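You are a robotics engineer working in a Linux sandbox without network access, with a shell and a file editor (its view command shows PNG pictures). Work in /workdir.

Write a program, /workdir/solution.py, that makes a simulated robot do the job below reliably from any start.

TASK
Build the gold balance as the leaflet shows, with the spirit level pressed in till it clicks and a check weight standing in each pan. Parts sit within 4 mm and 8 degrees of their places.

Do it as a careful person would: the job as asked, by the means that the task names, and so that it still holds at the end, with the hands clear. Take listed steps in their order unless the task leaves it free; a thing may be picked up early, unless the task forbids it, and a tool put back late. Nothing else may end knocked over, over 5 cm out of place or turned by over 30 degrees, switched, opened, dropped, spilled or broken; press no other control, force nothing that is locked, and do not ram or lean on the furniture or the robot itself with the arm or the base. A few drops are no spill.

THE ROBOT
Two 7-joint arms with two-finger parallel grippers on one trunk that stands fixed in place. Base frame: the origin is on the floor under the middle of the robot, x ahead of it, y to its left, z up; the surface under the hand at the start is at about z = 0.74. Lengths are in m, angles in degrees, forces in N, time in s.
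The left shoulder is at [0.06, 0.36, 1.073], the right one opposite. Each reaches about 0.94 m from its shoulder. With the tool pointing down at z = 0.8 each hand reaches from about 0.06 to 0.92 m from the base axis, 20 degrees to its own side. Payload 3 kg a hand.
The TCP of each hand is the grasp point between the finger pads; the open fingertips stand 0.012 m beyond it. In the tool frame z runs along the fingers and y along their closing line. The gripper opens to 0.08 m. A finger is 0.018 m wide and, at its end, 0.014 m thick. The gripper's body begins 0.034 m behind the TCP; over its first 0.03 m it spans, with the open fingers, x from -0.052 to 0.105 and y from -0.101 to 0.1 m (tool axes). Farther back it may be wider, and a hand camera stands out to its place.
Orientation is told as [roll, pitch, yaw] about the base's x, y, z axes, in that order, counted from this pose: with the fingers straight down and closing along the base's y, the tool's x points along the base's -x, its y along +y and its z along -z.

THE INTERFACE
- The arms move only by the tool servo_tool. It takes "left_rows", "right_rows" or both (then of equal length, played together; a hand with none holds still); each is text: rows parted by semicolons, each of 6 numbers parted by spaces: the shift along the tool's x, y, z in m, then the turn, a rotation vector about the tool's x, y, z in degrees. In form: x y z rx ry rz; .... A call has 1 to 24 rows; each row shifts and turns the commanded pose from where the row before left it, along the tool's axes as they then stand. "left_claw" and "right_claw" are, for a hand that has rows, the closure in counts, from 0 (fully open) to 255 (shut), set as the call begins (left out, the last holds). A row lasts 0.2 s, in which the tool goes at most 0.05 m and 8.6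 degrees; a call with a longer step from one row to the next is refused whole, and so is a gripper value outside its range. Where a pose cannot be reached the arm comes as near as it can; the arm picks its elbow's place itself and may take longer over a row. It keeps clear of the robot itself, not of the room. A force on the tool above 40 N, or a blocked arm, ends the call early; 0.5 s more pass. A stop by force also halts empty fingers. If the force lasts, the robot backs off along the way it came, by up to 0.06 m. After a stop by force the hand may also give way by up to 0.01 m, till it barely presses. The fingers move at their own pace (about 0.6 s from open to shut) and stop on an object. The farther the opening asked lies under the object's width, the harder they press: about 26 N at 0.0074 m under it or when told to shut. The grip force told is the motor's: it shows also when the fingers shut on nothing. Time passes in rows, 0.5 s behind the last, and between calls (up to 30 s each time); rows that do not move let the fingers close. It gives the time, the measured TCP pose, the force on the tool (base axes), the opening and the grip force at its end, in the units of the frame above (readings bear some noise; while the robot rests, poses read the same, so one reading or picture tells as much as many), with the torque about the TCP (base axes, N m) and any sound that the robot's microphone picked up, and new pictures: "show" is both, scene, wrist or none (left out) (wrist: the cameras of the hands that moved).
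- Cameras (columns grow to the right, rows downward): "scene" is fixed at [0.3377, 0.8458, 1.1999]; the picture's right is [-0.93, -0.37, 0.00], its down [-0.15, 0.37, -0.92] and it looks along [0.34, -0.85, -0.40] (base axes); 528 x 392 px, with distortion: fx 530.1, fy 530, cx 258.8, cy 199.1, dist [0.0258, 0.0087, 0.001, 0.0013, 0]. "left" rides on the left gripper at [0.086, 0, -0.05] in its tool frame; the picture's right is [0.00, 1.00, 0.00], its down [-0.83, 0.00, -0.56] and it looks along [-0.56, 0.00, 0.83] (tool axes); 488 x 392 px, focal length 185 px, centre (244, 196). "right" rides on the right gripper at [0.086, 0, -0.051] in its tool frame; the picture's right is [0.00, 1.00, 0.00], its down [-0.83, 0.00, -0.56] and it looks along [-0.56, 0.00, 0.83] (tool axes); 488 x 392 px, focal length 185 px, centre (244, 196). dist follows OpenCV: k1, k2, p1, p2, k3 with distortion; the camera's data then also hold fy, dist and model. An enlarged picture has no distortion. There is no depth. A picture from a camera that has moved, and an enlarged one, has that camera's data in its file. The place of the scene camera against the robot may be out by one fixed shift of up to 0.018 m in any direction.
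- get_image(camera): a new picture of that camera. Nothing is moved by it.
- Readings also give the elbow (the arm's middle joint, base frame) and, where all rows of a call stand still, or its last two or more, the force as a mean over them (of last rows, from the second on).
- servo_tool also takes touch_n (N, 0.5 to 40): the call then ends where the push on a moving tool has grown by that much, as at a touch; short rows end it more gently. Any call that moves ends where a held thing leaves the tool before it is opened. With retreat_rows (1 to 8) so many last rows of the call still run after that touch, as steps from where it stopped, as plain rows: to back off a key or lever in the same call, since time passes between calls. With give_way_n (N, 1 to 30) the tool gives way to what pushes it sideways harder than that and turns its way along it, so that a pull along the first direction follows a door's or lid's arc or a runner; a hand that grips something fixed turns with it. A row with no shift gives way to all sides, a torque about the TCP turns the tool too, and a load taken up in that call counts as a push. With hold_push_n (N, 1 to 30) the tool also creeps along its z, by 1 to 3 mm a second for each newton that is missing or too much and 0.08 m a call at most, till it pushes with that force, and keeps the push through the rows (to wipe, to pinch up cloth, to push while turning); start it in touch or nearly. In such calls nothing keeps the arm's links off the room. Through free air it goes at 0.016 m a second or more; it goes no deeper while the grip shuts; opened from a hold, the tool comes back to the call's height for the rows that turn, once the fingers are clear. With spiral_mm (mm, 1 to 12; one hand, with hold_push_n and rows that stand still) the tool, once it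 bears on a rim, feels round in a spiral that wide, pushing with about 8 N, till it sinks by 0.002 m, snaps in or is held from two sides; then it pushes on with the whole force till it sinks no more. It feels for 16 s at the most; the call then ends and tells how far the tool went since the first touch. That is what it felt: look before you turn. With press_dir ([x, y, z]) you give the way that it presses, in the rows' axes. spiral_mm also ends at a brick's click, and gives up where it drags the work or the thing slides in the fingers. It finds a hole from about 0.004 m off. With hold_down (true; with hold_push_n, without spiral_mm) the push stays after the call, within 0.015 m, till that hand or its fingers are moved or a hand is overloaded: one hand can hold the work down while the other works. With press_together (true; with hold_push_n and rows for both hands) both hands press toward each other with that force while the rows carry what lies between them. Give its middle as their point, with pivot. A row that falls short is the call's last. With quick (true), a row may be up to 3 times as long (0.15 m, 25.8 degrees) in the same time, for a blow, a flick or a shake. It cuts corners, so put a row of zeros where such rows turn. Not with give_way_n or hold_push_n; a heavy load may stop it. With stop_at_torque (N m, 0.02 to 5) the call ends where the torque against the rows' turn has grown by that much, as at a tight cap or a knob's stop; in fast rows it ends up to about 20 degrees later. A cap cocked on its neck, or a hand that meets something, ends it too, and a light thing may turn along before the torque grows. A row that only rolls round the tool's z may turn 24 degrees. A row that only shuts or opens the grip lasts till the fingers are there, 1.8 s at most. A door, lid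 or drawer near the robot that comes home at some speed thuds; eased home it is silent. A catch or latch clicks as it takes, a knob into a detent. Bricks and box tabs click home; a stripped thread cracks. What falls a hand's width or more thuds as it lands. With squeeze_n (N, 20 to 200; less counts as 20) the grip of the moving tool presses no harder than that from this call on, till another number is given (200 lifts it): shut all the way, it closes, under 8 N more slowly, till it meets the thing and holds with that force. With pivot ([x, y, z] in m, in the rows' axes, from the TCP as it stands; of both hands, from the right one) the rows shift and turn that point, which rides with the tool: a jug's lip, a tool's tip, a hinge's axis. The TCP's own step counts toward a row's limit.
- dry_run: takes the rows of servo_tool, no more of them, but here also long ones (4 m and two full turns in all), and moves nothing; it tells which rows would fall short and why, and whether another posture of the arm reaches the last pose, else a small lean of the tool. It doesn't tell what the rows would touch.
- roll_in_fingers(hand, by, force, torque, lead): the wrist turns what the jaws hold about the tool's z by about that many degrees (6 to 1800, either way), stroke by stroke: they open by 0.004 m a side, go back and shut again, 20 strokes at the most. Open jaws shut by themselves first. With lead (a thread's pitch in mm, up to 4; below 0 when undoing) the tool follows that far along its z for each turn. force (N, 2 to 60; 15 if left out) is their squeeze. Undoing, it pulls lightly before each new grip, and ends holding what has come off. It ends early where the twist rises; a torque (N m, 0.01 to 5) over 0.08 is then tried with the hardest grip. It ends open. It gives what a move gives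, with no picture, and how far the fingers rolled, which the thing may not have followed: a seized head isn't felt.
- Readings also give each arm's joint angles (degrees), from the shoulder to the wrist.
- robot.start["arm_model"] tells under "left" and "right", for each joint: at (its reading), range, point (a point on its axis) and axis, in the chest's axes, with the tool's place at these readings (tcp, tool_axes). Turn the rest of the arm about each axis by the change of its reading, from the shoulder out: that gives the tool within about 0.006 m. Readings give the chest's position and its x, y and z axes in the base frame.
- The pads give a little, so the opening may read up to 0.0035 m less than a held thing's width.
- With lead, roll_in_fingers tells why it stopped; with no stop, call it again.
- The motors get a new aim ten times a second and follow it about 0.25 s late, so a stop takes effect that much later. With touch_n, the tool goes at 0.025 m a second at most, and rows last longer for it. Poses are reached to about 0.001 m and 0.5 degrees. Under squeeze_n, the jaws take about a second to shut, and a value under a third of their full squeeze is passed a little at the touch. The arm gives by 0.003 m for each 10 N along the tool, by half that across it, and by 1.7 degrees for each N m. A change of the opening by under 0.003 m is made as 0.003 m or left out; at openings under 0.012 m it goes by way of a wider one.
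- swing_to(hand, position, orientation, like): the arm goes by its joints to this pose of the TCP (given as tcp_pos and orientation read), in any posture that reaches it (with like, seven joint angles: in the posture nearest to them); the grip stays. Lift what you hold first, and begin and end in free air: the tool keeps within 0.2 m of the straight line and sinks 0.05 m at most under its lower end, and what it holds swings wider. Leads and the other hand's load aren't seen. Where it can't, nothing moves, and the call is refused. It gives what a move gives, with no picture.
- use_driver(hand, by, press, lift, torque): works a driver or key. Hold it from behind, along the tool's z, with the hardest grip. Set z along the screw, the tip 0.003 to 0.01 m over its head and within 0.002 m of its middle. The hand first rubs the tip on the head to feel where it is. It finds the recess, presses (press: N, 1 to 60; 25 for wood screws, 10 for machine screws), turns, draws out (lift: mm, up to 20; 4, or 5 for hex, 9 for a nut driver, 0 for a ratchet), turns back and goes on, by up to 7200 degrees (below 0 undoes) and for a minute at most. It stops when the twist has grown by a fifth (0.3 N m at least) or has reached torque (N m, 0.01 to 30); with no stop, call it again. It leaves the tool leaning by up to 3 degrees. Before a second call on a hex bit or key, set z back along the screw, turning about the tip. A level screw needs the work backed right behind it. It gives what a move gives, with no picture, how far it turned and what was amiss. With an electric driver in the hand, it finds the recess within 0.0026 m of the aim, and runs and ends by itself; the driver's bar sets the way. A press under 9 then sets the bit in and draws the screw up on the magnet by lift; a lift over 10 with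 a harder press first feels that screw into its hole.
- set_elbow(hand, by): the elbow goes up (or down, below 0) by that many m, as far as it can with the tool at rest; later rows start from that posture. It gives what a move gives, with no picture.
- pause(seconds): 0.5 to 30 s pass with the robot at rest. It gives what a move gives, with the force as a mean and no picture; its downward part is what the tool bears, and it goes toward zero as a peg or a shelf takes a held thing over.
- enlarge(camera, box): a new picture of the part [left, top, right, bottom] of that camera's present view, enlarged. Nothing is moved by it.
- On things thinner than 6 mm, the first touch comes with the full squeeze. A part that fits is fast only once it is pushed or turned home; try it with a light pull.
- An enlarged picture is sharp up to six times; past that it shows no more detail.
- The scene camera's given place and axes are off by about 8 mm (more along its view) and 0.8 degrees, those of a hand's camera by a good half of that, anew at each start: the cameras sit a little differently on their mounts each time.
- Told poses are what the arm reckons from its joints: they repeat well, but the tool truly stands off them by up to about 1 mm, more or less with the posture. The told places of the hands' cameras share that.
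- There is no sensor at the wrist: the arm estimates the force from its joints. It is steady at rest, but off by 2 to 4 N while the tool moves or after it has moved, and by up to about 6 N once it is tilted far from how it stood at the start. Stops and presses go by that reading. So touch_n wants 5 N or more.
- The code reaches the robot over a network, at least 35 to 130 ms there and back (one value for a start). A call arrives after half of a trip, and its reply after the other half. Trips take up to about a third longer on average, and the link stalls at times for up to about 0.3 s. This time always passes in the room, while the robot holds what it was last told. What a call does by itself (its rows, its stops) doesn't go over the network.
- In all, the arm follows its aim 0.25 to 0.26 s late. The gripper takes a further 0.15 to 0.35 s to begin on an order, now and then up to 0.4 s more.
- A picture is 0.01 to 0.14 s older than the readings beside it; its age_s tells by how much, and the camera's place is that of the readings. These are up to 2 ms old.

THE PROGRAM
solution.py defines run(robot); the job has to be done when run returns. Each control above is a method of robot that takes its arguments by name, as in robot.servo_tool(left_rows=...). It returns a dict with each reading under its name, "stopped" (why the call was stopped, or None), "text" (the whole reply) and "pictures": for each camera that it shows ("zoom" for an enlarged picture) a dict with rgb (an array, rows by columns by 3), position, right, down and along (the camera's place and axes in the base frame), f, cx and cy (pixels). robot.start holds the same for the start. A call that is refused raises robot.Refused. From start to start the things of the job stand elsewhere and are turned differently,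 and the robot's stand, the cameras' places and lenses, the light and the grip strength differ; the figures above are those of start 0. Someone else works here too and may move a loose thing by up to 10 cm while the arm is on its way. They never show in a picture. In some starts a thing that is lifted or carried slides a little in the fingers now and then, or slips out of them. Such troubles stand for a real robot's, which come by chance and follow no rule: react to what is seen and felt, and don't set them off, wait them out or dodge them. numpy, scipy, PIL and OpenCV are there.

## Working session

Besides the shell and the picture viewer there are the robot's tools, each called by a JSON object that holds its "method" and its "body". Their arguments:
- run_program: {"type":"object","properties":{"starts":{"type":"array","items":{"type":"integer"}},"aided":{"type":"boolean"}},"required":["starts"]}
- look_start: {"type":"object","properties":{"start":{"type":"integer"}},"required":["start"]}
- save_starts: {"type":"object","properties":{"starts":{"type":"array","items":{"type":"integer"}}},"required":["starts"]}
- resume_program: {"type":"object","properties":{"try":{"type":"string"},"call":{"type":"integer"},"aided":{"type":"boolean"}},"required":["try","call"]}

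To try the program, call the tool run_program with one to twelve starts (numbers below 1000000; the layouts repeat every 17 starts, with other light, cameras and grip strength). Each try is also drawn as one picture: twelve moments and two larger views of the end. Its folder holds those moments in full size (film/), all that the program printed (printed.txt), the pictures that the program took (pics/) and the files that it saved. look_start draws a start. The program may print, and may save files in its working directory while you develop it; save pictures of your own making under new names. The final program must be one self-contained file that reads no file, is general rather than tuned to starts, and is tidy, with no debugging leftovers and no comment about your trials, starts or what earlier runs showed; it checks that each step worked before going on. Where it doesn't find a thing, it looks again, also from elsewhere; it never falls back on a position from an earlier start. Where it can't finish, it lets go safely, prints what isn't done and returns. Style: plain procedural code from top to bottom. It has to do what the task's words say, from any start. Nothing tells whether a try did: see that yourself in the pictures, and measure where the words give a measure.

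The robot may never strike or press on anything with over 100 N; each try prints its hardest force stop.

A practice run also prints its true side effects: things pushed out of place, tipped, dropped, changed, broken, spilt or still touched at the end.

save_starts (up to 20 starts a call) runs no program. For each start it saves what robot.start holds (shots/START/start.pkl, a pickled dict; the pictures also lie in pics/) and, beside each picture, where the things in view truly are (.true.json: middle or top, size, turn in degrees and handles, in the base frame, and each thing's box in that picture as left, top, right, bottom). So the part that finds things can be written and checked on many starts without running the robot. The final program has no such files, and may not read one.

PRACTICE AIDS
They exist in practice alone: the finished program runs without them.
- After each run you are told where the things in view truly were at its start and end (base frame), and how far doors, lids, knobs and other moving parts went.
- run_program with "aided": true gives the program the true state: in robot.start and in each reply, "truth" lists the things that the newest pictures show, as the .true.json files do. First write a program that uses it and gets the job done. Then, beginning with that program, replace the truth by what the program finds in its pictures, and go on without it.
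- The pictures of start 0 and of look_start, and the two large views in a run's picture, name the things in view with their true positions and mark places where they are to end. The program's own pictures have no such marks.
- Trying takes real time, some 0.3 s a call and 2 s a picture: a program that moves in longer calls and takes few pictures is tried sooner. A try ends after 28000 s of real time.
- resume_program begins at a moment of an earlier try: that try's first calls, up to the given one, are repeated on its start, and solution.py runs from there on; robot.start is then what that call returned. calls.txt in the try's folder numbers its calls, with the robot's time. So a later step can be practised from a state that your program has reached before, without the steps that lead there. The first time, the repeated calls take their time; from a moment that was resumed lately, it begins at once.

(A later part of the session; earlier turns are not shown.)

```bash
cd /workdir; cat src/60_plan.py
```

```text
# ---------------------------------------------------------------- planning how to move a part

def spins_of(kind):
    """The turns about its axis that leave a part as it was."""
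    step = 22.5 if SHAPES[kind]['round'] else 180 if kind == 'beam' else 360
    return np.array([turn('z', angle) for angle in np.arange(0, 360, step)])


def tidied(kind, where):
    """The same pose of a part, told with a collar's upper end up and a round part's x pointing downward."""
    if kind == 'collar' and where[2, 2] < 0:
        where = end_for_end(kind, where)
    return where @ turn('z', np.degrees(np.arctan2(-where[2, 1], -where[2, 0])) * SHAPES[kind]['round'])


def opening_for(width):
    return np.clip(width + 10 * MM, 15 * MM, 80 * MM)


def fouling(kind, grips, width):
    """How far the shut fingers would reach into the part where it is wider than at the grip."""
    depths = []
    for some in np.array_split(inv(grips).astype(np.float32), len(grips) // 300 + 1):
        x, y, z = np.moveaxis(apply_each(some, SHAPES[kind]['fine_skin']), 2, 0)
        in_way = (abs(x) < 10 * MM) & (abs(y) > width / 2 + 1 * MM) & (z > -25 * MM)
        depths.append(np.where(in_way, 12.9 * MM - z, 0).max(1))
    return np.maximum(np.concatenate(depths), 0)


def grips_of(kind, where, closing, width, low, high):
    """Tool poses in the part's frame, with the pads on the area from low to high."""
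    sides = [turn('z', spin + 90 * (closing == 'x')) for spin in np.arange(0, 360, 22.5 if SHAPES[kind]['round'] else 180)]
    if closing == 'z':
        sides = [turn('x', 90), turn('x', -90)]
    turns = np.array([side @ turn('y', angle) @ DOWN for side in sides for angle in np.arange(0, 360, 5)])
    turns = turns[(where @ turns)[:, 2, 2] < -0.57]
    inset = np.minimum(7 * MM, (high - low) / 2)
    grips = [pose(point) @ one @ pose((0, 0, -3 * MM)) for point in grid(low + inset, high - inset, 10 * MM) for one in turns]
    return np.array(grips).reshape(-1, 4, 4)


def purchase(grips, low, high):
    """How long a stretch of the area from low to high lies between the pads, and how far in from their tips."""
    x, _, z = np.moveaxis(apply_each(inv(grips), grid(low, high, 1 * MM)), 2, 0)
    inside = (abs(x) < 8.5 * MM) & (z > -5 * MM) & (z < 11.7 * MM)
    spans = [np.where(inside, along, -1).max(1) - np.where(inside, along, 1).min(1) for along in (x, z)]
    return np.hypot(*spans) * inside.any(1), 12.3 * MM - np.where(inside, z, 1).min(1)


def drawn_back(grips, wheres, by):
    """The grips, moved between the pads so that the tool comes up by that much."""
    upward = (wheres @ grips)[:, 2, :3] * [1, 0, 1]
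    steps = upward * (np.maximum(by, 0) / (upward ** 2).sum(1))[:, None]
    moved = grips.copy()
    moved[:, :3, 3] += np.einsum('nij,nj->ni', grips[:, :3, :3], steps)
    return moved


def obstacle_maps(obstacles, tight=False):
    """Height maps: bare, with the room that the fingers and the hand need, and with the room that they would like."""
    heights = height_map(obstacles)
    rooms = dict(fingers=(1, 0.7), hand=(2, 0.5)) if tight else dict(fingers=(2, 1.5), hand=(6, 3))
    rooms |= {'bare': (0, 0), 'easy fingers': (6, 1), 'easy hand': (18, 12)}
    return {name: widened(heights, beside) + above * MM for name, (beside, above) in rooms.items()}


def own_map(kind, where):
    """The room that the hand needs round the part that it holds."""
    return widened(height_map([(kind, where)], under=0), 6) + 3 * MM


def slid(tools, axis, by):
    """The tools, each moved along one of its own axes."""
    moved = tools.copy()
    moved[:, :3, 3] += tools[:, :3, axis] * np.reshape(by, (-1, 1))
    return moved


def lift_needed(tools, widths, maps, own=0):
    """How far tools must rise for the hand to clear the maps and the part's own, with the fingers shut or open."""
    fingers = [sunk_by(slid(tools @ side, 1, gaps / 2), SHAPES['finger']['skin'], maps['fingers'])
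               for side in finger_poses(0) for gaps in (widths, opening_for(widths))]
    return np.max([*fingers, sunk_by(tools, SHAPES['hand']['skin'], np.maximum(maps['hand'], own))], 0)


def crowding(tools, width, maps):
    """What it costs to come near other things, or near a pose that has failed."""
    costs = ramp(sunk_by(tools, finger_skin(opening_for(width)), maps['easy fingers']), 0, 6 * MM)
    costs += ramp(sunk_by(tools, SHAPES['hand']['skin'], maps['easy hand']), 0, 22 * MM)
    for missed in MISSED:
        costs += 2 * (abs((tools - missed) * [1, 1, 1, 20]).max((1, 2)) < 0.3)
    return costs


def pickups(kind, where, maps):
    """The ways to pick a part up, in sets by hand and grip. A far part may be tipped a little by the shutting jaws."""
    sets, middle = [], SHAPES[kind]['middle']
    own = own_map(kind, where)
    for hand, (number, (closing, *sizes)), tip in itertools.product(HANDS, enumerate(GRIPS[kind]), (0, 9)):
        width, low, high = (np.array(size) * MM for size in sizes)
        outward = (where[:3, 3] - SHOULDER[hand]) * [1, 1, 0]
        if tip and (norm(outward) < 0.76 or closing != 'z'):
            continue
        taken = where @ pose(middle) @ turn(np.cross(outward, UP) @ where[:3, :3], tip) @ pose(-middle)
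        grips = grips_of(kind, taken, closing, width, low, high)
        grips = grips[np.isfinite(strain(hand, taken @ grips))] if len(grips) else grips
        if not len(grips):
            continue
        grips[:, :3, 3] -= grips[:, :3, 2] * fouling(kind, grips, width)[:, None]
        grips = drawn_back(grips, taken, lift_needed(taken @ grips, width, maps, own))
        costs = strain(hand, taken @ grips) + crowding(taken @ grips, width, maps)
        costs += tip / 3 + 2 * number * (kind not in ('beam', 'pillar'))
        usable = (purchase(grips, low, high)[0] > 3.5 * MM) & np.isfinite(costs)
        if usable.any():
            sets.append(dict(hand=hand, width=width, area=(low, high), taken=taken, own=own, grips=grips[usable],
                             costs=costs[usable]))
    return sets


def tilts_for(kind, grips, most):
    """For each grip, a tilt of the standing part on the rim of its foot that lets the tool lean less."""
    pointing = grips[:, :3, 2]
    angles = np.clip(np.degrees(np.arccos(np.clip(-pointing[:, 2:], -1, 1))) - 30, 0, most)
    rims = unit(pointing * [1, 1, 0]) * 0.45 * SHAPES[kind]['size'][0]
    turns = Rotation.from_rotvec(unit(np.cross(UP, rims)) * angles, degrees=True)
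    tilts = np.tile(np.eye(4), (len(grips), 1, 1))
    tilts[:, :3, :3], tilts[:, :3, 3] = turns.as_matrix(), rims - turns.apply(rims)
    return tilts


def plans_for(kind, sets, goal, depth, maps):
    """Ways to take a part to the goal in one of the grips, cheapest first.

    Into a deep hole it may slide the last bit, and on a level spot a squat one may be let go tilted."""
    plans, goals, own = [], goal @ spins_of(kind), own_map(kind, goal)
    most_tilt = SELF_RIGHTING.get(kind, 0) if not depth and goal[2, 2] > 0.99 else 0
    for way in sets:
        hand, width = way['hand'], way['width']
        grips = np.repeat(way['grips'], len(goals), 0)
        tilts = np.repeat(tilts_for(kind, way['grips'], most_tilt), len(goals), 0)
        ends = np.tile(goals, (len(way['grips']), 1, 1)) @ tilts
        costs = np.repeat(way['costs'], len(goals)) + 1.5 * strain(hand, ends @ grips) + 5 * (1 - tilts[:, 2, 2])
        best = np.argsort(costs)[:min(3000, np.isfinite(costs).sum())]
        if not len(best):
            continue
        grips, tilts, ends, costs = grips[best], tilts[best], ends[best], costs[best]
        lifts = lift_needed(ends @ grips, width, maps, own)
        shorts = np.clip(lifts - 3 * MM, 0, 6 * MM) * (depth > 25 * MM)
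        grips = drawn_back(grips, ends, lifts - shorts)
        held, inset = purchase(grips, *way['area'])
        costs += 3 * ramp(held, 12 * MM, 3 * MM) ** 2 + 3 * ramp(inset, 5 * MM, 0) ** 2 + shorts / (6 * MM)
        best = np.flatnonzero(held > 3.5 * MM)[:600]
        if not len(best):
            continue
        grips, tilts, ends, costs, shorts = grips[best], tilts[best], ends[best], costs[best], shorts[best]
        clear = lift_needed(way['taken'] @ grips, width, maps, way['own']) < 0.5 * MM
        clear &= fouling(kind, grips, width) < 0.3 * MM
        costs += crowding(raised(ends @ grips, shorts), width, maps)
        costs += norm(grips[:, :3, 3] - SHAPES[kind]['middle'], axis=1) / 0.04
        plans += [dict(hand=hand, width=width, pick=way['taken'] @ grips[i], grip=grips[i], goal=ends[i], depth=depth,
                       short=shorts[i], tilt=tilts[i], cost=costs[i]) for i in np.flatnonzero(clear)]
    return sorted(plans, key=lambda plan: plan['cost'])


def first_in_reach(robot, part, plans):
    """The cheapest plan for a part that the arm can follow; one like a plan that it can't isn't tried."""
    refused, heights = [], skyline(part) if plans else None
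    for plan in plans:
        hand, pick, place = plan['hand'], plan['pick'], plan['goal'] @ plan['grip']
        if any(hand == other and abs(ends - [pick, place]).max() < 0.3 for other, ends in refused):
            continue
        there = route_to(hand, AIM[hand], pick, riders(0.08), heights)
        onward = route_to(hand, pick, place, riders(plan['width'], part, inv(plan['grip'])), heights)
        if in_reach(robot, hand, there + onward):
            return plan
        refused.append((hand, np.array([pick, place])))
        if len(refused) == 12:
            break
    return None


def free_spots(heights, near, radius, shun):
    """Bare, level spots on the board and the marble with that much room, nearest to a point first."""
    board = FIXTURES['board']
    spots = apply(board, grid((-0.175, -0.33, 0), (0.035, 0.33, 0), 15 * MM))
    cells, room = cells_of(spots), int(radius / MM)
    spots[:, 2] = height_map(FIXTURES.items())[cells]
    free = np.maximum(widened(heights, room)[cells] - spots[:, 2], spots[:, 2] + widened(-heights, room)[cells]) < 0.5 * MM
    free &= np.minimum(abs(spots[:, 2] - board[2, 3]), abs(spots[:, 2] - board[2, 3] - BOARD_TOP * MM)) < 2 * MM
    holes = [(seat_pose(name)[:3, 3], radius + 10 * MM) for name in SEATS if SEATS[name][1] == 'base']
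    for place, distance in holes + shun:
        free &= norm((spots - place)[:, :2], axis=1) > distance
    chosen = []
    for spot in sorted(spots[free], key=lambda spot: norm(spot - near)):
        if all(norm(spot - other) > 50 * MM for other in chosen):
            chosen.append(spot)
    return chosen


def open_ground(part, seat, heights, radius, shun):
    """Free spots where both hands get at a part well."""
    near = np.array([min(FIXTURES['board'][0, 3] - 0.14, 0.6), (seat[1, 3] + part['pose'][1, 3]) / 4, seat[2, 3]])
    return free_spots(heights, near, radius, [(part['pose'][:3, 3], 25 * MM), *shun])


def stopovers(part, seat, heights, shun):
    """Poses in which a part can be left to be gripped anew, each with its depth: upright ones and lying ones."""
    kind, board, size = part['kind'], FIXTURES['board'], SHAPES[part['kind']]['size']
    upright, lying = [], []
    if kind not in ('carrier', 'pointer', 'plate'):
        spots = open_ground(part, seat, heights, norm(size[:2]) / 2 + 5 * MM, shun)
        spots = spots[:4] + [spot for spot in spots[4:] if spot[2] > board[2, 3] - 5 * MM][:3]
        upright = [(pose(spot, board[:3, :3]), 0) for spot in spots]
    for place, depth in holder_places(kind):
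        empty = heights[cells_of(place[:3, 3])] < place[2, 3] + depth + 3 * MM
        if empty and all(norm((place[:3, 3] - spot)[:2]) > gap for spot, gap in [(part['pose'][:3, 3], 5 * MM), *shun]):
            upright.append((place, depth))
    rests = sorted((rest for rest in RESTS[kind] if abs(rest[2, 2]) < 0.3),
                   key=lambda rest: -rest[2, :3] @ part['pose'][2, :3])[:2 if kind == 'pillar' else 1]
    spots = open_ground(part, seat, heights, max(size) / 2 + 10 * MM, shun)
    spots, headings = [spot for spot in spots if spot[2] < board[2, 3] - 5 * MM][:4], (90, -90, 135, -135, 180, 45, -45)
    if kind == 'plate':
        spots, headings = apply(board, np.array(PERCHES) * MM), (180, 0)
    for spot, rest, heading in itertools.product(spots, rests, headings):
        yaw = heading - np.degrees(np.arctan2(rest[1, 2], rest[0, 2]))
        place = poses_at(kind, spot[None], rest, [yaw], 'bulk' if kind == 'plate' else 'middle')
        place = raised(place, sunk_by(place, SHAPES[kind]['fine_skin'], heights))[0]
        if apply(place, SHAPES[kind]['skin'])[:, 2].min() < spot[2] + 2 * MM:
            lying.append((place, 0))
    return upright, lying


def way_aside(robot, part, name, sets, maps, shun):
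    """A plan that takes the part to a stopover from which it can get to its seat, or None."""
    kind, seat, depth = part['kind'], seat_pose(name), SEATS[name][3] * MM
    upright, lying = stopovers(part, seat, maps['bare'], shun)
    onward = [stop for stop in upright if plans_for(kind, pickups(kind, stop[0], maps), seat, depth, maps)]
    for stop in onward + lying:
        plans = plans_for(kind, sets, *stop, maps)
        further = pickups(kind, stop[0], maps) if plans else []
        goals = [(seat, depth)] + onward * int(stop[0][2, 2] < 0.9) if further else []
        if any(first_in_reach(robot, part, plans_for(kind, further, *goal, maps)) for goal in goals):
            if plan := first_in_reach(robot, part, plans):
                return plan
    return None


def next_move(robot, part, name, direct=True, shun=(), without=(), tight=False):
    """A plan that takes the part to its seat or else to a stopover, away from the (place, distance) to shun; or None.

    It may be asked what would be without some other parts."""
    kind, parent, _, depth = SEATS[name]
    maps = obstacle_maps(things(part, *without), tight)
    sets = pickups(kind, part['pose'], maps)
    if not sets:
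        return None
    plan = direct and first_in_reach(robot, part, plans_for(kind, sets, seat_pose(name), depth * MM, maps))
    if plan:
        return plan | dict(part=part, onto=parent)
    plan = way_aside(robot, part, name, sets, maps, shun)
    return plan and plan | dict(part=part, onto=None)


# ---------------------------------------------------------------- planning how to fetch a part that lies awkwardly

def tool_turns(heading):
    """Attitudes of the tool, all round and at many leans; with whether its jaws are level."""
    angles = np.array(list(itertools.product(heading + np.arange(0, 360, 15), range(-60, 61, 10), range(-40, 41, 20))))
    turns = np.tile(np.eye(4), (len(angles), 1, 1))
    turns[:, :3, :3] = Rotation.from_euler('ZYX', angles, degrees=True).as_matrix() @ DOWN[:3, :3]
    return turns, angles[:, 2] == 0


def spans_between(kind, grips, depth):
    """For each grip, from where to where the part reaches along the closing line, in the fingers' way to that depth."""
    spans = []
    for some in np.array_split(inv(grips).astype(np.float32), len(grips) // 300 + 1):
        x, y, z = np.moveaxis(apply_each(some, SHAPES[kind]['fine_skin']), 2, 0)
        between_jaws = (abs(x) < 9.5 * MM) & (z > -34 * MM) & (z < depth)
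        spans.append([np.where(between_jaws, y, 0.1).min(1), np.where(between_jaws, y, -0.1).max(1)])
    return np.hstack(spans)


def overturning(kind, tilts):
    """What it costs to leave a part tilted that far, given the cosines."""
    return np.maximum(np.degrees(np.arccos(np.clip(tilts, -1, 1))) - OVERTURNED.get(kind, 100), 0) / 4


def catches(hand, part, maps):
    """Ways to catch hold of a part with jaws that may first turn it into line: tool poses, widths and costs."""
    kind, where, shape = part['kind'], part['pose'], SHAPES[part['kind']]
    longest = 1 if kind == 'beam' else 2
    turns, level = tool_turns(np.degrees(np.arctan2(where[1, longest], where[0, longest])))
    x, y, z = abs(turns[:, :3, 1] @ where[:3, :3]).T
    skews = np.degrees(np.arccos(np.minimum(np.maximum(np.hypot(x, y) if shape['round'] else np.maximum(x, y), z), 1)))
    alongs = np.linspace(-0.3, 0.3, 5) * shape['size'][longest] if shape['size'][longest] > 40 * MM else [0]
    picks = itertools.product(np.flatnonzero(level | (skews < 12)), alongs, (-5 * MM, 0, 5 * MM))
    index, alongs, asides = np.array(list(picks)).T
    tools, points = turns[index.astype(int)], apply(where, shape['bulk']) + np.outer(alongs, where[:3, longest])
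    tools[:, :3, 3] = points + asides[:, None] * unit(np.cross(tools[:, :3, 1], UP)) - 3 * MM * tools[:, :3, 2]
    best_tilts = np.arccos(np.clip(-tools[:, :3, 2] @ where[:3, 2], -1, 1)) - np.radians(50)
    costs = strain(hand, tools, 61) + (skews[index.astype(int)] / 20) ** 2 + 3 * abs(alongs) / max(shape['size'])
    costs += overturning(kind, np.cos(np.maximum(best_tilts, 0)))
    tools, points, costs = (values[np.isfinite(costs)] for values in (tools, points, costs))
    if not len(tools):
        return []
    for _ in range(2):
        low, high = spans_between(kind, inv(where) @ tools, np.inf)
        tools, widths = slid(tools, 1, (low + high) / 2), high - low
        tools = raised(tools, np.maximum(lift_needed(tools, widths, maps, own_map(kind, where)), 0))
    low, high = spans_between(kind, inv(where) @ tools, 11 * MM)
    x, _, z = np.einsum('ni,nij->jn', points - tools[:, :3, 3], tools[:, :3, :3])
    margins = np.minimum(9 * MM - abs(x), 12.3 * MM - z)
    costs += 4 * ramp(margins, 5 * MM, 0) ** 2 + crowding(tools, 20 * MM, maps)
    usable = (abs(high - low - widths) < 1 * MM) & (margins > 0.5 * MM) & (widths > 0) & (widths < 73 * MM)
    return [(costs[i], hand, tools[i], widths[i]) for i in np.flatnonzero(usable)]


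def overhang_maps(parts):
    """The heights of the underside and of the top of some parts, with the room that the hand needs."""
    underside, top = (widened(height_map([(part['kind'], flip @ part['pose']) for part in parts], under=0), 7) + 5 * MM
                      for flip in (pose(2 * UP, np.diag([1, 1, -1])), np.eye(4)))
    return 2 - underside, top


def way_out(part, tool, width, maps, underside, top, own):
    """The shift along the tool's own axis that takes it from the part to where it can go straight up; or None."""
    backs = slid(np.tile(tool, (12, 1, 1)), 2, -10 * MM * np.arange(12))
    hand, load = riders(opening_for(width)), apply(inv(tool) @ part['pose'], SHAPES[part['kind']]['skin'])
    cloud = apply_each(backs, np.r_[hand, load])
    heights, cells = cloud[..., 2], cells_of(cloud)
    snags = sunk_by(backs, load, maps['bare'])
    blocked = ((heights > underside[cells]) & (heights < top[cells])).any(1) | (snags > max(snags[0], 0) + 3 * MM)
    blocked |= sunk_by(backs, hand, maps['fingers']) > 0.5 * MM
    free = (heights > top[cells]).all(1) & (sunk_by(backs, hand, own) < -10 * MM) & (np.cumsum(blocked) == 0)
    return (backs[free.argmax()] - tool)[:3, 3] if free.any() else None


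def release(hand, part, tool, width, spots, maps):
    """The best pose in which to let go of a caught part over one of the spots: as it lay, or tipped back; and its cost."""
    kind, hold = part['kind'], inv(tool) @ part['pose']
    turns = tool_turns(0)[0]
    ups = (turns @ hold)[:, 2, :3]
    costs = overturning(kind, ups[:, 2]) + np.degrees(np.arccos(np.clip(ups @ part['pose'][2, :3], -1, 1))) / 20
    tools, costs = np.tile(turns, (len(spots), 1, 1)), np.tile(costs, len(spots))
    tools[:, :3, 3] = np.repeat(spots, len(turns), 0) - tools[:, :3, :3] @ apply(hold, SHAPES[kind]['middle'])
    costs += strain(hand, tools) + np.repeat(np.arange(len(spots)), len(turns)) / 4
    best = np.argsort(costs)[:300]
    tools = raised(tools[best], sunk_by(tools[best] @ hold, SHAPES[kind]['skin'], maps['bare']))
    falls = np.maximum(lift_needed(tools, width, maps), 0)
    costs = costs[best] + falls / (4 * MM) + crowding(raised(tools, falls), width, maps)
    return raised(tools, falls)[costs.argmin()] @ hold, costs.min()


def fetching_move(robot, part, name, shun=()):
    """A plan that draws a part out from where it lies and leaves it in the open; or None."""
    upper = [SEATED[seat] for seat in SEATED if SEATS[seat][1] != 'base']
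    floor, maps = obstacle_maps(things(part, *upper), tight=True), obstacle_maps(things(part))
    layers = floor, *overhang_maps(upper), own_map(part['kind'], part['pose'])
    size = SHAPES[part['kind']]['size']
    spots = open_ground(part, seat_pose(name), maps['bare'], max(size) / 2 + 14 * MM, shun) if max(size) < 0.1 else []
    spots = spots or open_ground(part, seat_pose(name), maps['bare'], 20 * MM, shun)
    spots, plans = [spot for spot in spots if spot[2] < FIXTURES['board'][2, 3] - 5 * MM][:4], []
    ways = sorted((way for hand in HANDS for way in catches(hand, part, floor)), key=lambda way: way[0]) if spots else []
    for cost, hand, tool, width in ways:
        if any(hand == plan['hand'] and abs(plan['pick'] - tool).max() < 0.3 for plan in plans):
            continue
        if (out := way_out(part, tool, width, *layers)) is not None:
            goal, more = release(hand, part, tool, width, spots, maps)
            plans.append(dict(hand=hand, width=width, pick=tool, grip=inv(part['pose']) @ tool, goal=goal, depth=0,
                              short=0, tilt=np.eye(4), cost=cost + more, part=part, onto=None, out=out))
        if len(plans) == 10:
            break
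    return first_in_reach(robot, part, sorted((plan for plan in plans if plan['cost'] < 99), key=lambda plan: plan['cost']))


# ---------------------------------------------------------------- choosing the next move

def seat_of(kind):
    """The name of the first empty seat for a kind of part."""
    return next(name for name in SEATS if SEATS[name][0] == kind and name not in SEATED)


def room_making_move(robot, part, name):
    """A plan that takes away a loose part which keeps the hand from this one or from its seat; or None."""
    places = np.array([part['pose'][:3, 3], seat_pose(name)[:3, 3]])
    gaps = [norm((places - other['pose'][:3, 3])[:, :2], axis=1).min() - max(SHAPES[other['kind']]['size'])
            for other in LOOSE]
    near = [LOOSE[index] for index in np.argsort(gaps) if gaps[index] < 0.08 and LOOSE[index] is not part]
    for count, other in enumerate(near, 1):
        if next_move(robot, part, name, without=near[:count]):
            seat, shun = seat_of(other['kind']), [(place, 0.125) for place in places]
            return next_move(robot, other, seat, False, shun) or fetching_move(robot, other, seat, shun)
    return None


def plan_for_step(robot, parts, name, direct=True, shun=()):
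    """The next move toward a step: of one of its parts, of something in the way, with little room, or into the open."""
    ways = [*(functools.partial(next_move, robot, part, name, direct, shun) for part in parts),
            functools.partial(room_making_move, robot, parts[0], name),
            *(functools.partial(next_move, robot, part, name, direct, shun, tight=True) for part in parts),
            *(functools.partial(fetching_move, robot, part, name, shun) for part in parts)]
    return next(filter(None, (way() for way in ways)), None)


def gets_hemmed_in(part):
    """Whether the parts that are set in before this one would make it much harder to pick up."""
    kind, names = part['kind'], list(SEATS)
    before = [(SEATS[name][0], seat_pose(name)) for name in names[:names.index(seat_of(kind))]]
    now, later = (min((way['costs'].min() for way in pickups(kind, part['pose'], obstacle_maps(obstacles))), default=np.inf)
                  for obstacles in (FIXTURES.items(), list(FIXTURES.items()) + before))
    return later > max(now + 1.5, 3)
```

```bash
cd /workdir; cat src/70_work.py
```

```text
# ---------------------------------------------------------------- finding the job

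def calibrate(robot, hand, wide_views):
    """Finds how the hand's camera sits, from views of the marble. Gives where that hand sees the base, or None."""
    base = FIXTURES['base']
    point = apply(base, np.array([-10, 45 * SIDE[hand], 0]) * MM)
    over_parts = np.full(MAP_SIZE, table_height() + 0.1, np.float32)
    views = [view for view in wide_views if view['hand'] == hand and in_picture(view, project(view, point))]
    for extra in (0, 12):
        for twist, lean, roll in [(-70, 12, 0), (-75, 0, 0), (0, 0, -16), (0, 22, 0), (0, 0, 16), (85, 0, 0), (0, 0, 0)]:
            tool, cost = viewpoint(hand, point, twist + extra, over_parts, lean, roll)
            if np.isfinite(cost) and travel(robot, hand, tool, settle=4):
                views.insert(0, view_of(robot, hand, point, 75 * MM))
        height, misfit = solve_mount(views, base)
        guess = raised(base, height - base[2, 3])
        seen, quality = fit('base', guess, views, slack=(8, 8, 0.05, 0.01, 0.01, 2), reaches=(8, 4, 2, 1, 0.6))
        dev_note('calib', hand, height, misfit, quality, MOUNT_FIX[hand], seen, len(views))  #dev
        if misfit < 0.4 * MM and quality > 0.25:
            return seen
    return None


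def follow_board(views):
    """If the views show that the board has been moved, notes it for all that is on it. Gives the move."""
    old, board = FIXTURES['board'], find_board(views)
    if board is None or norm((board - old)[:2, 3]) + 0.3 * abs(board - old)[0, 1] < 12 * MM:
        return np.eye(4)
    guess = raised(board, old[2, 3] - board[2, 3])
    shift = fit('base', guess, views, slack=(8, 8, 0.05, 0.01, 0.01, 2), reaches=(8, 4, 2, 1))[0] @ inv(FIXTURES['base'])
    FIXTURES.update(base=shift @ FIXTURES['base'], board=shift @ old)
    for part in LOOSE + list(SEATED.values()):
        if (abs(apply(inv(old), part['pose'][:3, 3]) - SHAPES['board']['middle']) < SHAPES['board']['size'] / 2)[:2].all():
            part['pose'] = shift @ part['pose']
    dev_note('BOARD MOVED', shift)  #dev
    return shift


def find_job(robot):
    """Finds the board and the base, and calibrates both cameras there. Gives wide views of the table, or None."""
    for hand in HANDS:
        AIM[hand] = tool_pose(hand)
        LENS[hand] = make_view(hand, robot.start['pictures'][hand])
        LENS[hand]['mount'] = inv(AIM[hand]) @ LENS[hand]['told']
    for _ in range(3):
        views = survey(robot)
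        board = find_board(views)
        if board is not None:
            break
    else:
        return None
    FIXTURES.update(base=board, board=board)
    left, right = (calibrate(robot, hand, views) for hand in HANDS)
    if left is None or right is None:
        return None
    FIXTURES['base'] = left @ nudge(six_of(inv(left) @ right) / 2)
    for hand, seen in zip(HANDS, (left, right)):
        ARM_FIX[hand] = FIXTURES['base'][:3, 3] - seen[:3, 3]
        AIM[hand] = shifted(AIM[hand], ARM_FIX[hand])
    FIXTURES['board'] = fit('board', FIXTURES['base'], views, slack=(1, 1, 0.01, 0.01, 0.01, 0.3))[0]
    return views


def middle_of(part):
    return apply(part['pose'], SHAPES[part['kind']]['middle'])


def is_loose(part):
    return any(other is part for other in LOOSE)


def forget(part):
    LOOSE[:] = [other for other in LOOSE if other is not part]


def is_printed(part):
    """Whether what was taken for a part lies in the leaflet's sheet, and so is only a drawing."""
    x, y, z = apply(inv(FIXTURES['leaflet']) @ part['pose'], SHAPES[part['kind']]['skin']).T
    return ((x > -10 * MM) & (abs(y) < SHAPES['leaflet']['size'][1] / 2) & (z < 0)).mean() > 0.25


def locate(robot, part, again=True):
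    """Looks at a loose part closely and notes what and where it is, or forgets it if it isn't there."""
    kind, where, merit, looked_at = part['kind'], part['pose'], 0, middle_of(part)
    guesses = [(kind, where)] + [(kind, seat) for seat, _ in open_seats(kind) if norm((seat - where)[:2, 3]) < 15 * MM]
    views, cover = look_at(robot, kind, where, (-60, 0, 60), part.get('hand')), things(part)
    if views and 'hand' in part:
        kind, where, merit = best_fit(guesses, views, close_maps(views, looked_at), cover)
    if views and merit < 0.52:
        kind, where, merit = identify(next(group for group in LOOK_ALIKES if kind in group), guesses, views, cover)
    dev_located(guesses[0], kind, where, merit, views)  #dev
    part.update(kind=kind, pose=tidied(kind, where), margin=merit - LEAST_MERIT[MATERIAL[kind]])
    if again and part['margin'] > -0.1 and norm(middle_of(part) - looked_at) > 22 * MM:
        return locate(robot, part, False)
    there = part['margin'] > 0 and not is_printed(part)
    twins = [other for other in LOOSE if other is not part and norm(middle_of(other) - middle_of(part)) < 6 * MM]
    for gone in twins if there else [part]:
        forget(gone)
    return there


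def steps_left():
    return [name for name in SEATS if name not in SEATED]


def missing_kinds():
    wanted = collections.Counter(SEATS[name][0] for name in steps_left())
    return sorted((wanted - collections.Counter(part['kind'] for part in LOOSE)).elements())


def spot(kinds, views, ruled_out, on_balance):
    """Parts of these kinds, not known so far, that wide views seem to show: on the table, or also on what is built."""
    maps = [search_maps(view) for view in views]
    FIXTURES['leaflet'] = find_leaflet(maps)[0]
    for kind, where in things():
        if kind not in ('base', 'board'):
            explain_away(maps, kind, where)
    heights = ground_map([(part['kind'], part['pose']) for part in SEATED.values() if on_balance])
    area = np.repeat(FIXTURES['base'][:2, 3], 2) + WORK_AREA
    found = find_parts(kinds, maps, heights, area, ruled_out + [middle_of(part) for part in LOOSE])
    dev_found(found)  #dev
    return [dict(kind=kind, pose=where) for kind, where, _ in found]


def drop_surplus():
    """Forgets the loose parts that fitted worst, where there are more of a kind than the kit holds."""
    wanted = collections.Counter(SEATS[name][0] for name in steps_left())
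    for part in sorted(LOOSE, key=lambda part: -part['margin']):
        wanted[part['kind']] -= 1
        if wanted[part['kind']] < 0:
            forget(part)


def take_stock(robot, attempts, views=None, doubted=()):
    """Searches the table, from other places each time, till all loose parts are known; in these views first.

    For parts that are doubted, or that fit poorly when found, it looks for better ones."""
    ruled_out = []
    for attempt in range(attempts):
        kinds = missing_kinds() + [part['kind'] for part in doubted if attempt < 3 and is_loose(part)]
        if not kinds:
            break
        if attempt == 3:
            alike = [kind for group in LOOK_ALIKES for kind in group if set(group) & set(kinds)]
            LOOSE[:] = [part for part in LOOSE if part['kind'] not in alike]
            kinds, ruled_out = missing_kinds(), ruled_out[1:]
        if attempt or views is None:
            views = survey(robot)
            follow_board(views)
        parts = spot(kinds, views, ruled_out, on_balance=attempt == 2)
        LOOSE.extend(parts)
        for part in sorted(parts, key=lambda part: middle_of(part)[1]):
            place = middle_of(part)
            if not is_loose(part) or not locate(robot, part):
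                ruled_out.append(place)
        drop_surplus()
        doubted = [*doubted, *(part for part in parts if is_loose(part) and part['margin'] < 0.11)]
    UNSEEN[:] = missing_kinds()


# ---------------------------------------------------------------- handling a part

def holds(hand, width):
    lost = 'left the tool' in (READINGS['stopped'] or '')
    return not lost and max(width - 5 * MM, 0.8 * MM) < READINGS[hand + '_grip_width'] < width + 2 * MM


def let_go(robot, hand, width, rise):
    move(robot, {hand: []}, settle=2, opening=opening_for(width))
    move(robot, {hand: [raised(AIM[hand], rise)]})


def pick_up(robot, plan):
    """Takes the part in the planned grip. Gives its pose in the tool's frame, or None if it wasn't got."""
    hand, part, width, tool = plan['hand'], plan['part'], plan['width'], plan['pick']
    kind, planned = part['kind'], part['pose']
    rise = sunk_by(tool[None], finger_skin(width), widened(height_map([(kind, planned)]), 10))[0] + 20 * MM
    if not travel(robot, hand, raised(tool, rise), opening=opening_for(width)):
        MISSED.append(tool)
        return None
    view = view_of(robot, hand, middle_of(part), max(40 * MM, 0.5 * max(SHAPES[kind]['size']) + 15 * MM))
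    where, quality = fit(kind, planned, [view], things(part), (0.7, 0.7, 0.2, 0.5, 0.5, 0.5), reaches=(1.5, 1, 0.6))
    dev_note('pregrasp@%d' % view['n'], kind, quality, (where - planned)[:3, 3] / MM)  #dev
    if quality < (0.3 if part.get('checked') else 0.45):
        part['checked'] = True
        return None
    part['pose'], tool = where, where @ inv(planned) @ tool
    move(robot, {hand: [tool]}, settle=2, touch_n=8)
    if tool_pose(hand)[2, 3] < tool[2, 3] + 2.5 * MM:
        move(robot, {hand: []}, settle=2, opening=0)
        miss = six_of(inv(tool_pose(hand)) @ tool)
        dev_note('grasped', READINGS[hand + '_grip_width'] / MM, width / MM, miss[:3] / MM)  #dev
        if holds(hand, width):
            return nudge(miss * [1, 0, 1, 0, 1, 0]) @ inv(plan['grip'])
    MISSED.append(tool)
    let_go(robot, hand, width, rise)
    return None


def seen_in_hand(kind, view, tool, hold):
    """The held part's pose in the tool's frame, as the view shows it: as gripped, sagged, or slid any way."""
    pads = tool @ pose((0, 0, 5 * MM)) @ turn('y', np.degrees(np.arctan2(-tool[2, 0], -tool[2, 2])))
    middle, reaches, fits = SHAPES[kind]['middle'], (6, 4, 2.5, 1.5, 1, 0.6), []
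    for slack, first, doubt in [((0.7, 0.3, 0.5, 0.5, 1.5, 0.5), 3, 0), ((0.7, 0.3, 4, 0.5, 10, 0.5), 0, 0.07),
                                ((4, 0.3, 6, 0.5, 12, 0.5), 0, 0.13)]:
        where, quality = fit(kind, tool @ hold, [view], (), slack, reaches[first:], pads)
        rise = (apply(where, middle) - apply(tool @ hold, middle))[2]
        fits.append((quality - doubt - 0.1 * (rise > 2 * MM), where))
    dev_hand(kind, tool, hold, fits)  #dev
    return inv(tool) @ max(fits, key=lambda entry: entry[0])[1]


def seen_shift(part, parent, view, held):
    """How far the view shows the thing that the part goes on from where it was thought to be; None if not at all."""
    kind, where = ('base', FIXTURES['base']) if parent == 'base' else (SEATED[parent]['kind'], SEATED[parent]['pose'])
    cover = [(other, place) for other, place in things(part) if place is not where] + [(part['kind'], held)]
    slack = (1, 1, 0.05, 0.05, 0.05, 0.2) if kind != 'beam' else (0.7, 0.7, 0.1, 2, 0.1, 0.5)
    seen, quality = fit(kind, where, [view], cover, slack, reaches=(2, 1.2, 0.7))
    dev_note('parent', kind, quality, (seen - where)[:3, 3] / MM)  #dev
    return seen @ inv(where) if quality > 0.28 else None


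def lower_into(robot, hand, tool, depth, short):
    """Lowers the held part till it sits, feeling for the hole if it bears on the rim. Gives whether it got down."""
    limit = tool[2, 3] + short + min(4 * MM, 0.6 * depth or 4 * MM)
    if move(robot, {hand: [raised(tool, depth + 3 * MM)]}, settle=2, touch_n=8) and READINGS[hand + '_grip_width'] < MM:
        return False
    lag = np.clip((AIM[hand] - tool_pose(hand))[:3, 3], -1 * MM, 1 * MM) * [1, 1, 0]
    way = [shifted(raised(tool, height), lag) for height in (depth + 1.5 * MM, short or -4 * MM)]
    move(robot, {hand: way}, settle=1, touch_n=6)
    dev_note('lowered', (tool_pose(hand) - tool)[:3, 3] / MM, READINGS[hand + '_ft_force'])  #dev
    if depth and tool_pose(hand)[2, 3] > limit and READINGS[hand + '_grip_width'] > MM:
        move(robot, {hand: []}, settle=2, hold_push_n=9, spiral_mm=4, press_dir=(-AIM[hand][2, :3]).tolist())
        dev_note('SPIRAL', (tool_pose(hand) - tool)[:3, 3] / MM, READINGS[hand + '_ft_force'])  #dev
    return tool_pose(hand)[2, 3] < limit


def way_back(plan):
    """A plan that takes the held part back to where it was."""
    kind, where = plan['part']['kind'], plan['part']['pose']
    homes = holder_places(kind) + open_seats(kind)
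    depth = next((depth for place, depth in homes if norm((place - where)[:3, 3]) < 8 * MM), 0)
    return plan | dict(goal=where, depth=depth, short=0, tilt=np.eye(4), onto=None)


def put_down(robot, plan, hold):
    """Carries the held part to the plan's goal, or back if it won't go there. Gives whether it stayed in the hand."""
    hand, part, width, back = plan['hand'], plan['part'], plan['width'], way_back(plan)
    kind = part['kind']
    for attempt in range(5):
        arrived = travel(robot, hand, raised(plan['goal'] @ inv(hold), plan['depth'] + 14 * MM), part, hold)
        if not holds(hand, width):
            break
        if arrived or plan is back:
            tool, goal = tool_pose(hand), plan['goal']
            middle = apply(tool @ hold, SHAPES[kind]['middle'])
            view = view_of(robot, hand, middle - 15 * MM * UP, max(45 * MM, max(SHAPES[kind]['size']) / 2 + 25 * MM))
            hold = seen_in_hand(kind, view, tool, hold)
            shift = seen_shift(part, plan['onto'], view, tool @ hold) if plan['onto'] else np.eye(4)
            if shift is None and not attempt:
                shift = follow_board(survey(robot, opening=None))
                plan, back = (way | dict(goal=shift @ way['goal']) for way in (plan, back))
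                continue
            seen = goal if shift is None else pose(apply(shift, goal[:3, 3]), goal[:3, :3])
            if lower_into(robot, hand, seen @ inv(hold), plan['depth'], plan['short']) or not holds(hand, width):
                break
        if plan is not back and attempt >= (2 if arrived else 1):
            dev_note('TAKING BACK')  #dev
            MISSED.append(plan['goal'] @ inv(hold))
            plan = back
    where, kept = tool_pose(hand) @ hold, holds(hand, width)
    if kept:
        where = raised(where @ inv(plan['tilt']), -plan['short'])
    else:
        dev_note('DROPPED', READINGS[hand + '_grip_width'] / MM, where)  #dev
        where = set_down(kind, where[None], height_map(things(part)))[0]
    part.update(pose=where, hand=hand, checked=False)
    let_go(robot, hand, width, 20 * MM)
    return kept


def carry_out(robot, plan):
    """Moves a part as planned, then looks where it is; and at the balance, if the part fell near that."""
    dev_plan(plan['part'], plan)  #dev
    part, hold = plan['part'], pick_up(robot, plan)
    fell = hold is not None and not put_down(robot, plan, hold)
    x, y, _ = apply(inv(FIXTURES['base']), middle_of(part))
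    locate(robot, part)
    if fell and abs(x) < 0.07 and abs(y) < 0.16:
        inspect(robot)


def level_clicked():
    return any('snap' in sound or 'click' in sound for sound in HEARD)


def press_home(robot, part):
    """Presses the level down with the shut fingertips till it clicks."""
    top = apply(part['pose'], SHAPES['level']['size'] * UP)
    hand, heights = max(HANDS, key=lambda hand: SIDE[hand] * top[1]), widened(height_map(things(part)), 12)
    twists = np.arange(-90, 91, 15)
    tools = stances(hand, np.tile(top + 12.3 * MM * UP, (len(twists), 1)), np.zeros((len(twists), 3)), twists)
    tool = tools[np.argmin(strain(hand, tools) + 20 * ramp(sunk_by(tools, SHAPES['hand']['skin'], heights), -0.015, 0.01))]
    travel(robot, hand, raised(tool, 10 * MM), settle=4, opening=0)
    for force in (20, 27):
        move(robot, {hand: [raised(tool, -25 * MM)]}, touch_n=force)
        move(robot, {hand: [raised(tool, 4 * MM)]})
        if level_clicked():
            break
    move(robot, {hand: [raised(tool, 30 * MM)]})


# ---------------------------------------------------------------- the steps

def sits(part, name):
    """Whether a part is in its place."""
    seat, mouth = seat_pose(name), SEATS[name][3] * MM * UP
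    turned = min(np.degrees(norm(rotation_vector(inv(seat) @ part['pose'] @ spin))) for spin in spins_of(part['kind']))
    if SHAPES[part['kind']]['round']:
        turned = degrees_between(part['pose'][:3, 2], UP)
    gap = apply(part['pose'], mouth) - apply(seat, mouth)
    if norm(gap) < 0.03: dev_note('off seat', name, gap / MM, turned)  #dev
    return norm(gap[:2]) < 3 * MM and abs(gap[2]) < 2.8 * MM and turned < 6.5


def settled(part, name):
    """Notes a part as seated, with its axes the way of its seat's."""
    part['pose'] = max(part['pose'] @ spins_of(part['kind']), key=lambda where: where[:3, 1] @ seat_pose(name)[:3, 1])
    forget(part)
    SEATED[name] = part


def inspect(robot):
    """Looks whether the parts that lie loosely on the balance still sit; those that don't are loose again."""
    covered = [SEATS[name][1] for name in SEATED if SEATS[name][0] == 'pan']
    for name in [name for name in SEATS if name in SEATED and SEATS[name][1] != 'base' and name not in covered]:
        part = SEATED[name]
        views = look_at(robot, part['kind'], part['pose'], (-40, 40), part.get('hand'))
        where, quality = fit(part['kind'], part['pose'], views, things(part), (1.5, 1.5, 1, 3, 3, 3))
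        dev_note('inspected', name, quality, (where - part['pose'])[:3, 3] / MM)  #dev
        if quality < 0.3 or not sits(part | dict(pose=where), name):
            LOOSE.append(SEATED.pop(name))
            if locate(robot, part) and sits(part, name):
                settled(part, name)


def loose_parts(robot, name):
    """The loose parts that would do for a step, nearest to its seat first. Parts that have gone are searched for."""
    kind = SEATS[name][0]
    if not any(part['kind'] == kind for part in LOOSE):
        take_stock(robot, 5)
    elif missing_kinds() != UNSEEN:
        take_stock(robot, 3)
    parts = [part for part in LOOSE if part['kind'] == kind]
    return sorted(parts, key=lambda part: norm(middle_of(part) - seat_pose(name)[:3, 3]))


def work_on(robot, name, counts):
    """Does the next thing toward a step, counting how it goes. Gives whether it is worth going on."""
    parts = loose_parts(robot, name)
    if not parts:
        return False
    if not sits(parts[0], name):
        regrip = counts['direct'] == 3
        plan = plan_for_step(robot, parts, name, direct=not regrip)
        counts['direct'] = 0 if regrip else counts['direct'] + bool(plan and plan['onto'])
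        if plan:
            carry_out(robot, plan)
        else:
            dev_plan(parts[0], None)  #dev
            counts['stuck'] += 1
            locate(robot, parts[0])
    elif SEATS[name][0] == 'level' and counts['presses'] < (1 if level_clicked() else 3):
        counts['presses'] += 1
        press_home(robot, parts[0])
        locate(robot, parts[0])
    else:
        settled(parts[0], name)
        dev_note('STEP', name, READINGS['t'])  #dev
        return True
    counts['moves'] += 1
    if counts['moves'] == 7 or counts['stuck'] == 1 and not counts['recounts']:
        counts['recounts'] += 1
        take_stock(robot, 2, doubted=parts)
    return counts['moves'] < 16 and counts['stuck'] < 3


def gather_early(robot):
    """Fetches those parts to the front that the growing balance would hem in."""
    for part in list(LOOSE):
        for _ in range(3):
            if not is_loose(part) or not gets_hemmed_in(part):
                break
            if plan := plan_for_step(robot, [part], seat_of(part['kind']), False, [(FIXTURES['base'][:3, 3], 0.13)]):
                carry_out(robot, plan)


def build(robot):
    """Does the steps in their order, looks the balance over, and does again what has come undone."""
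    counts = collections.defaultdict(collections.Counter)
    for _ in range(3):
        while steps_left():
            if not work_on(robot, steps_left()[0], counts[steps_left()[0]]):
                return
        inspect(robot)
        if not steps_left():
            return


def run(robot):
    READINGS.update(robot.start)
    views = find_job(robot)
    if views:
        take_stock(robot, 4, views)
        gather_early(robot)
        build(robot)
    for hand in HANDS:
        park(robot, hand)
    if not level_clicked():
        print('The spirit level was not heard to click.')
    print('Not set in: ' + ', '.join(steps_left()) + '.' if steps_left() else 'The balance is built.')
```

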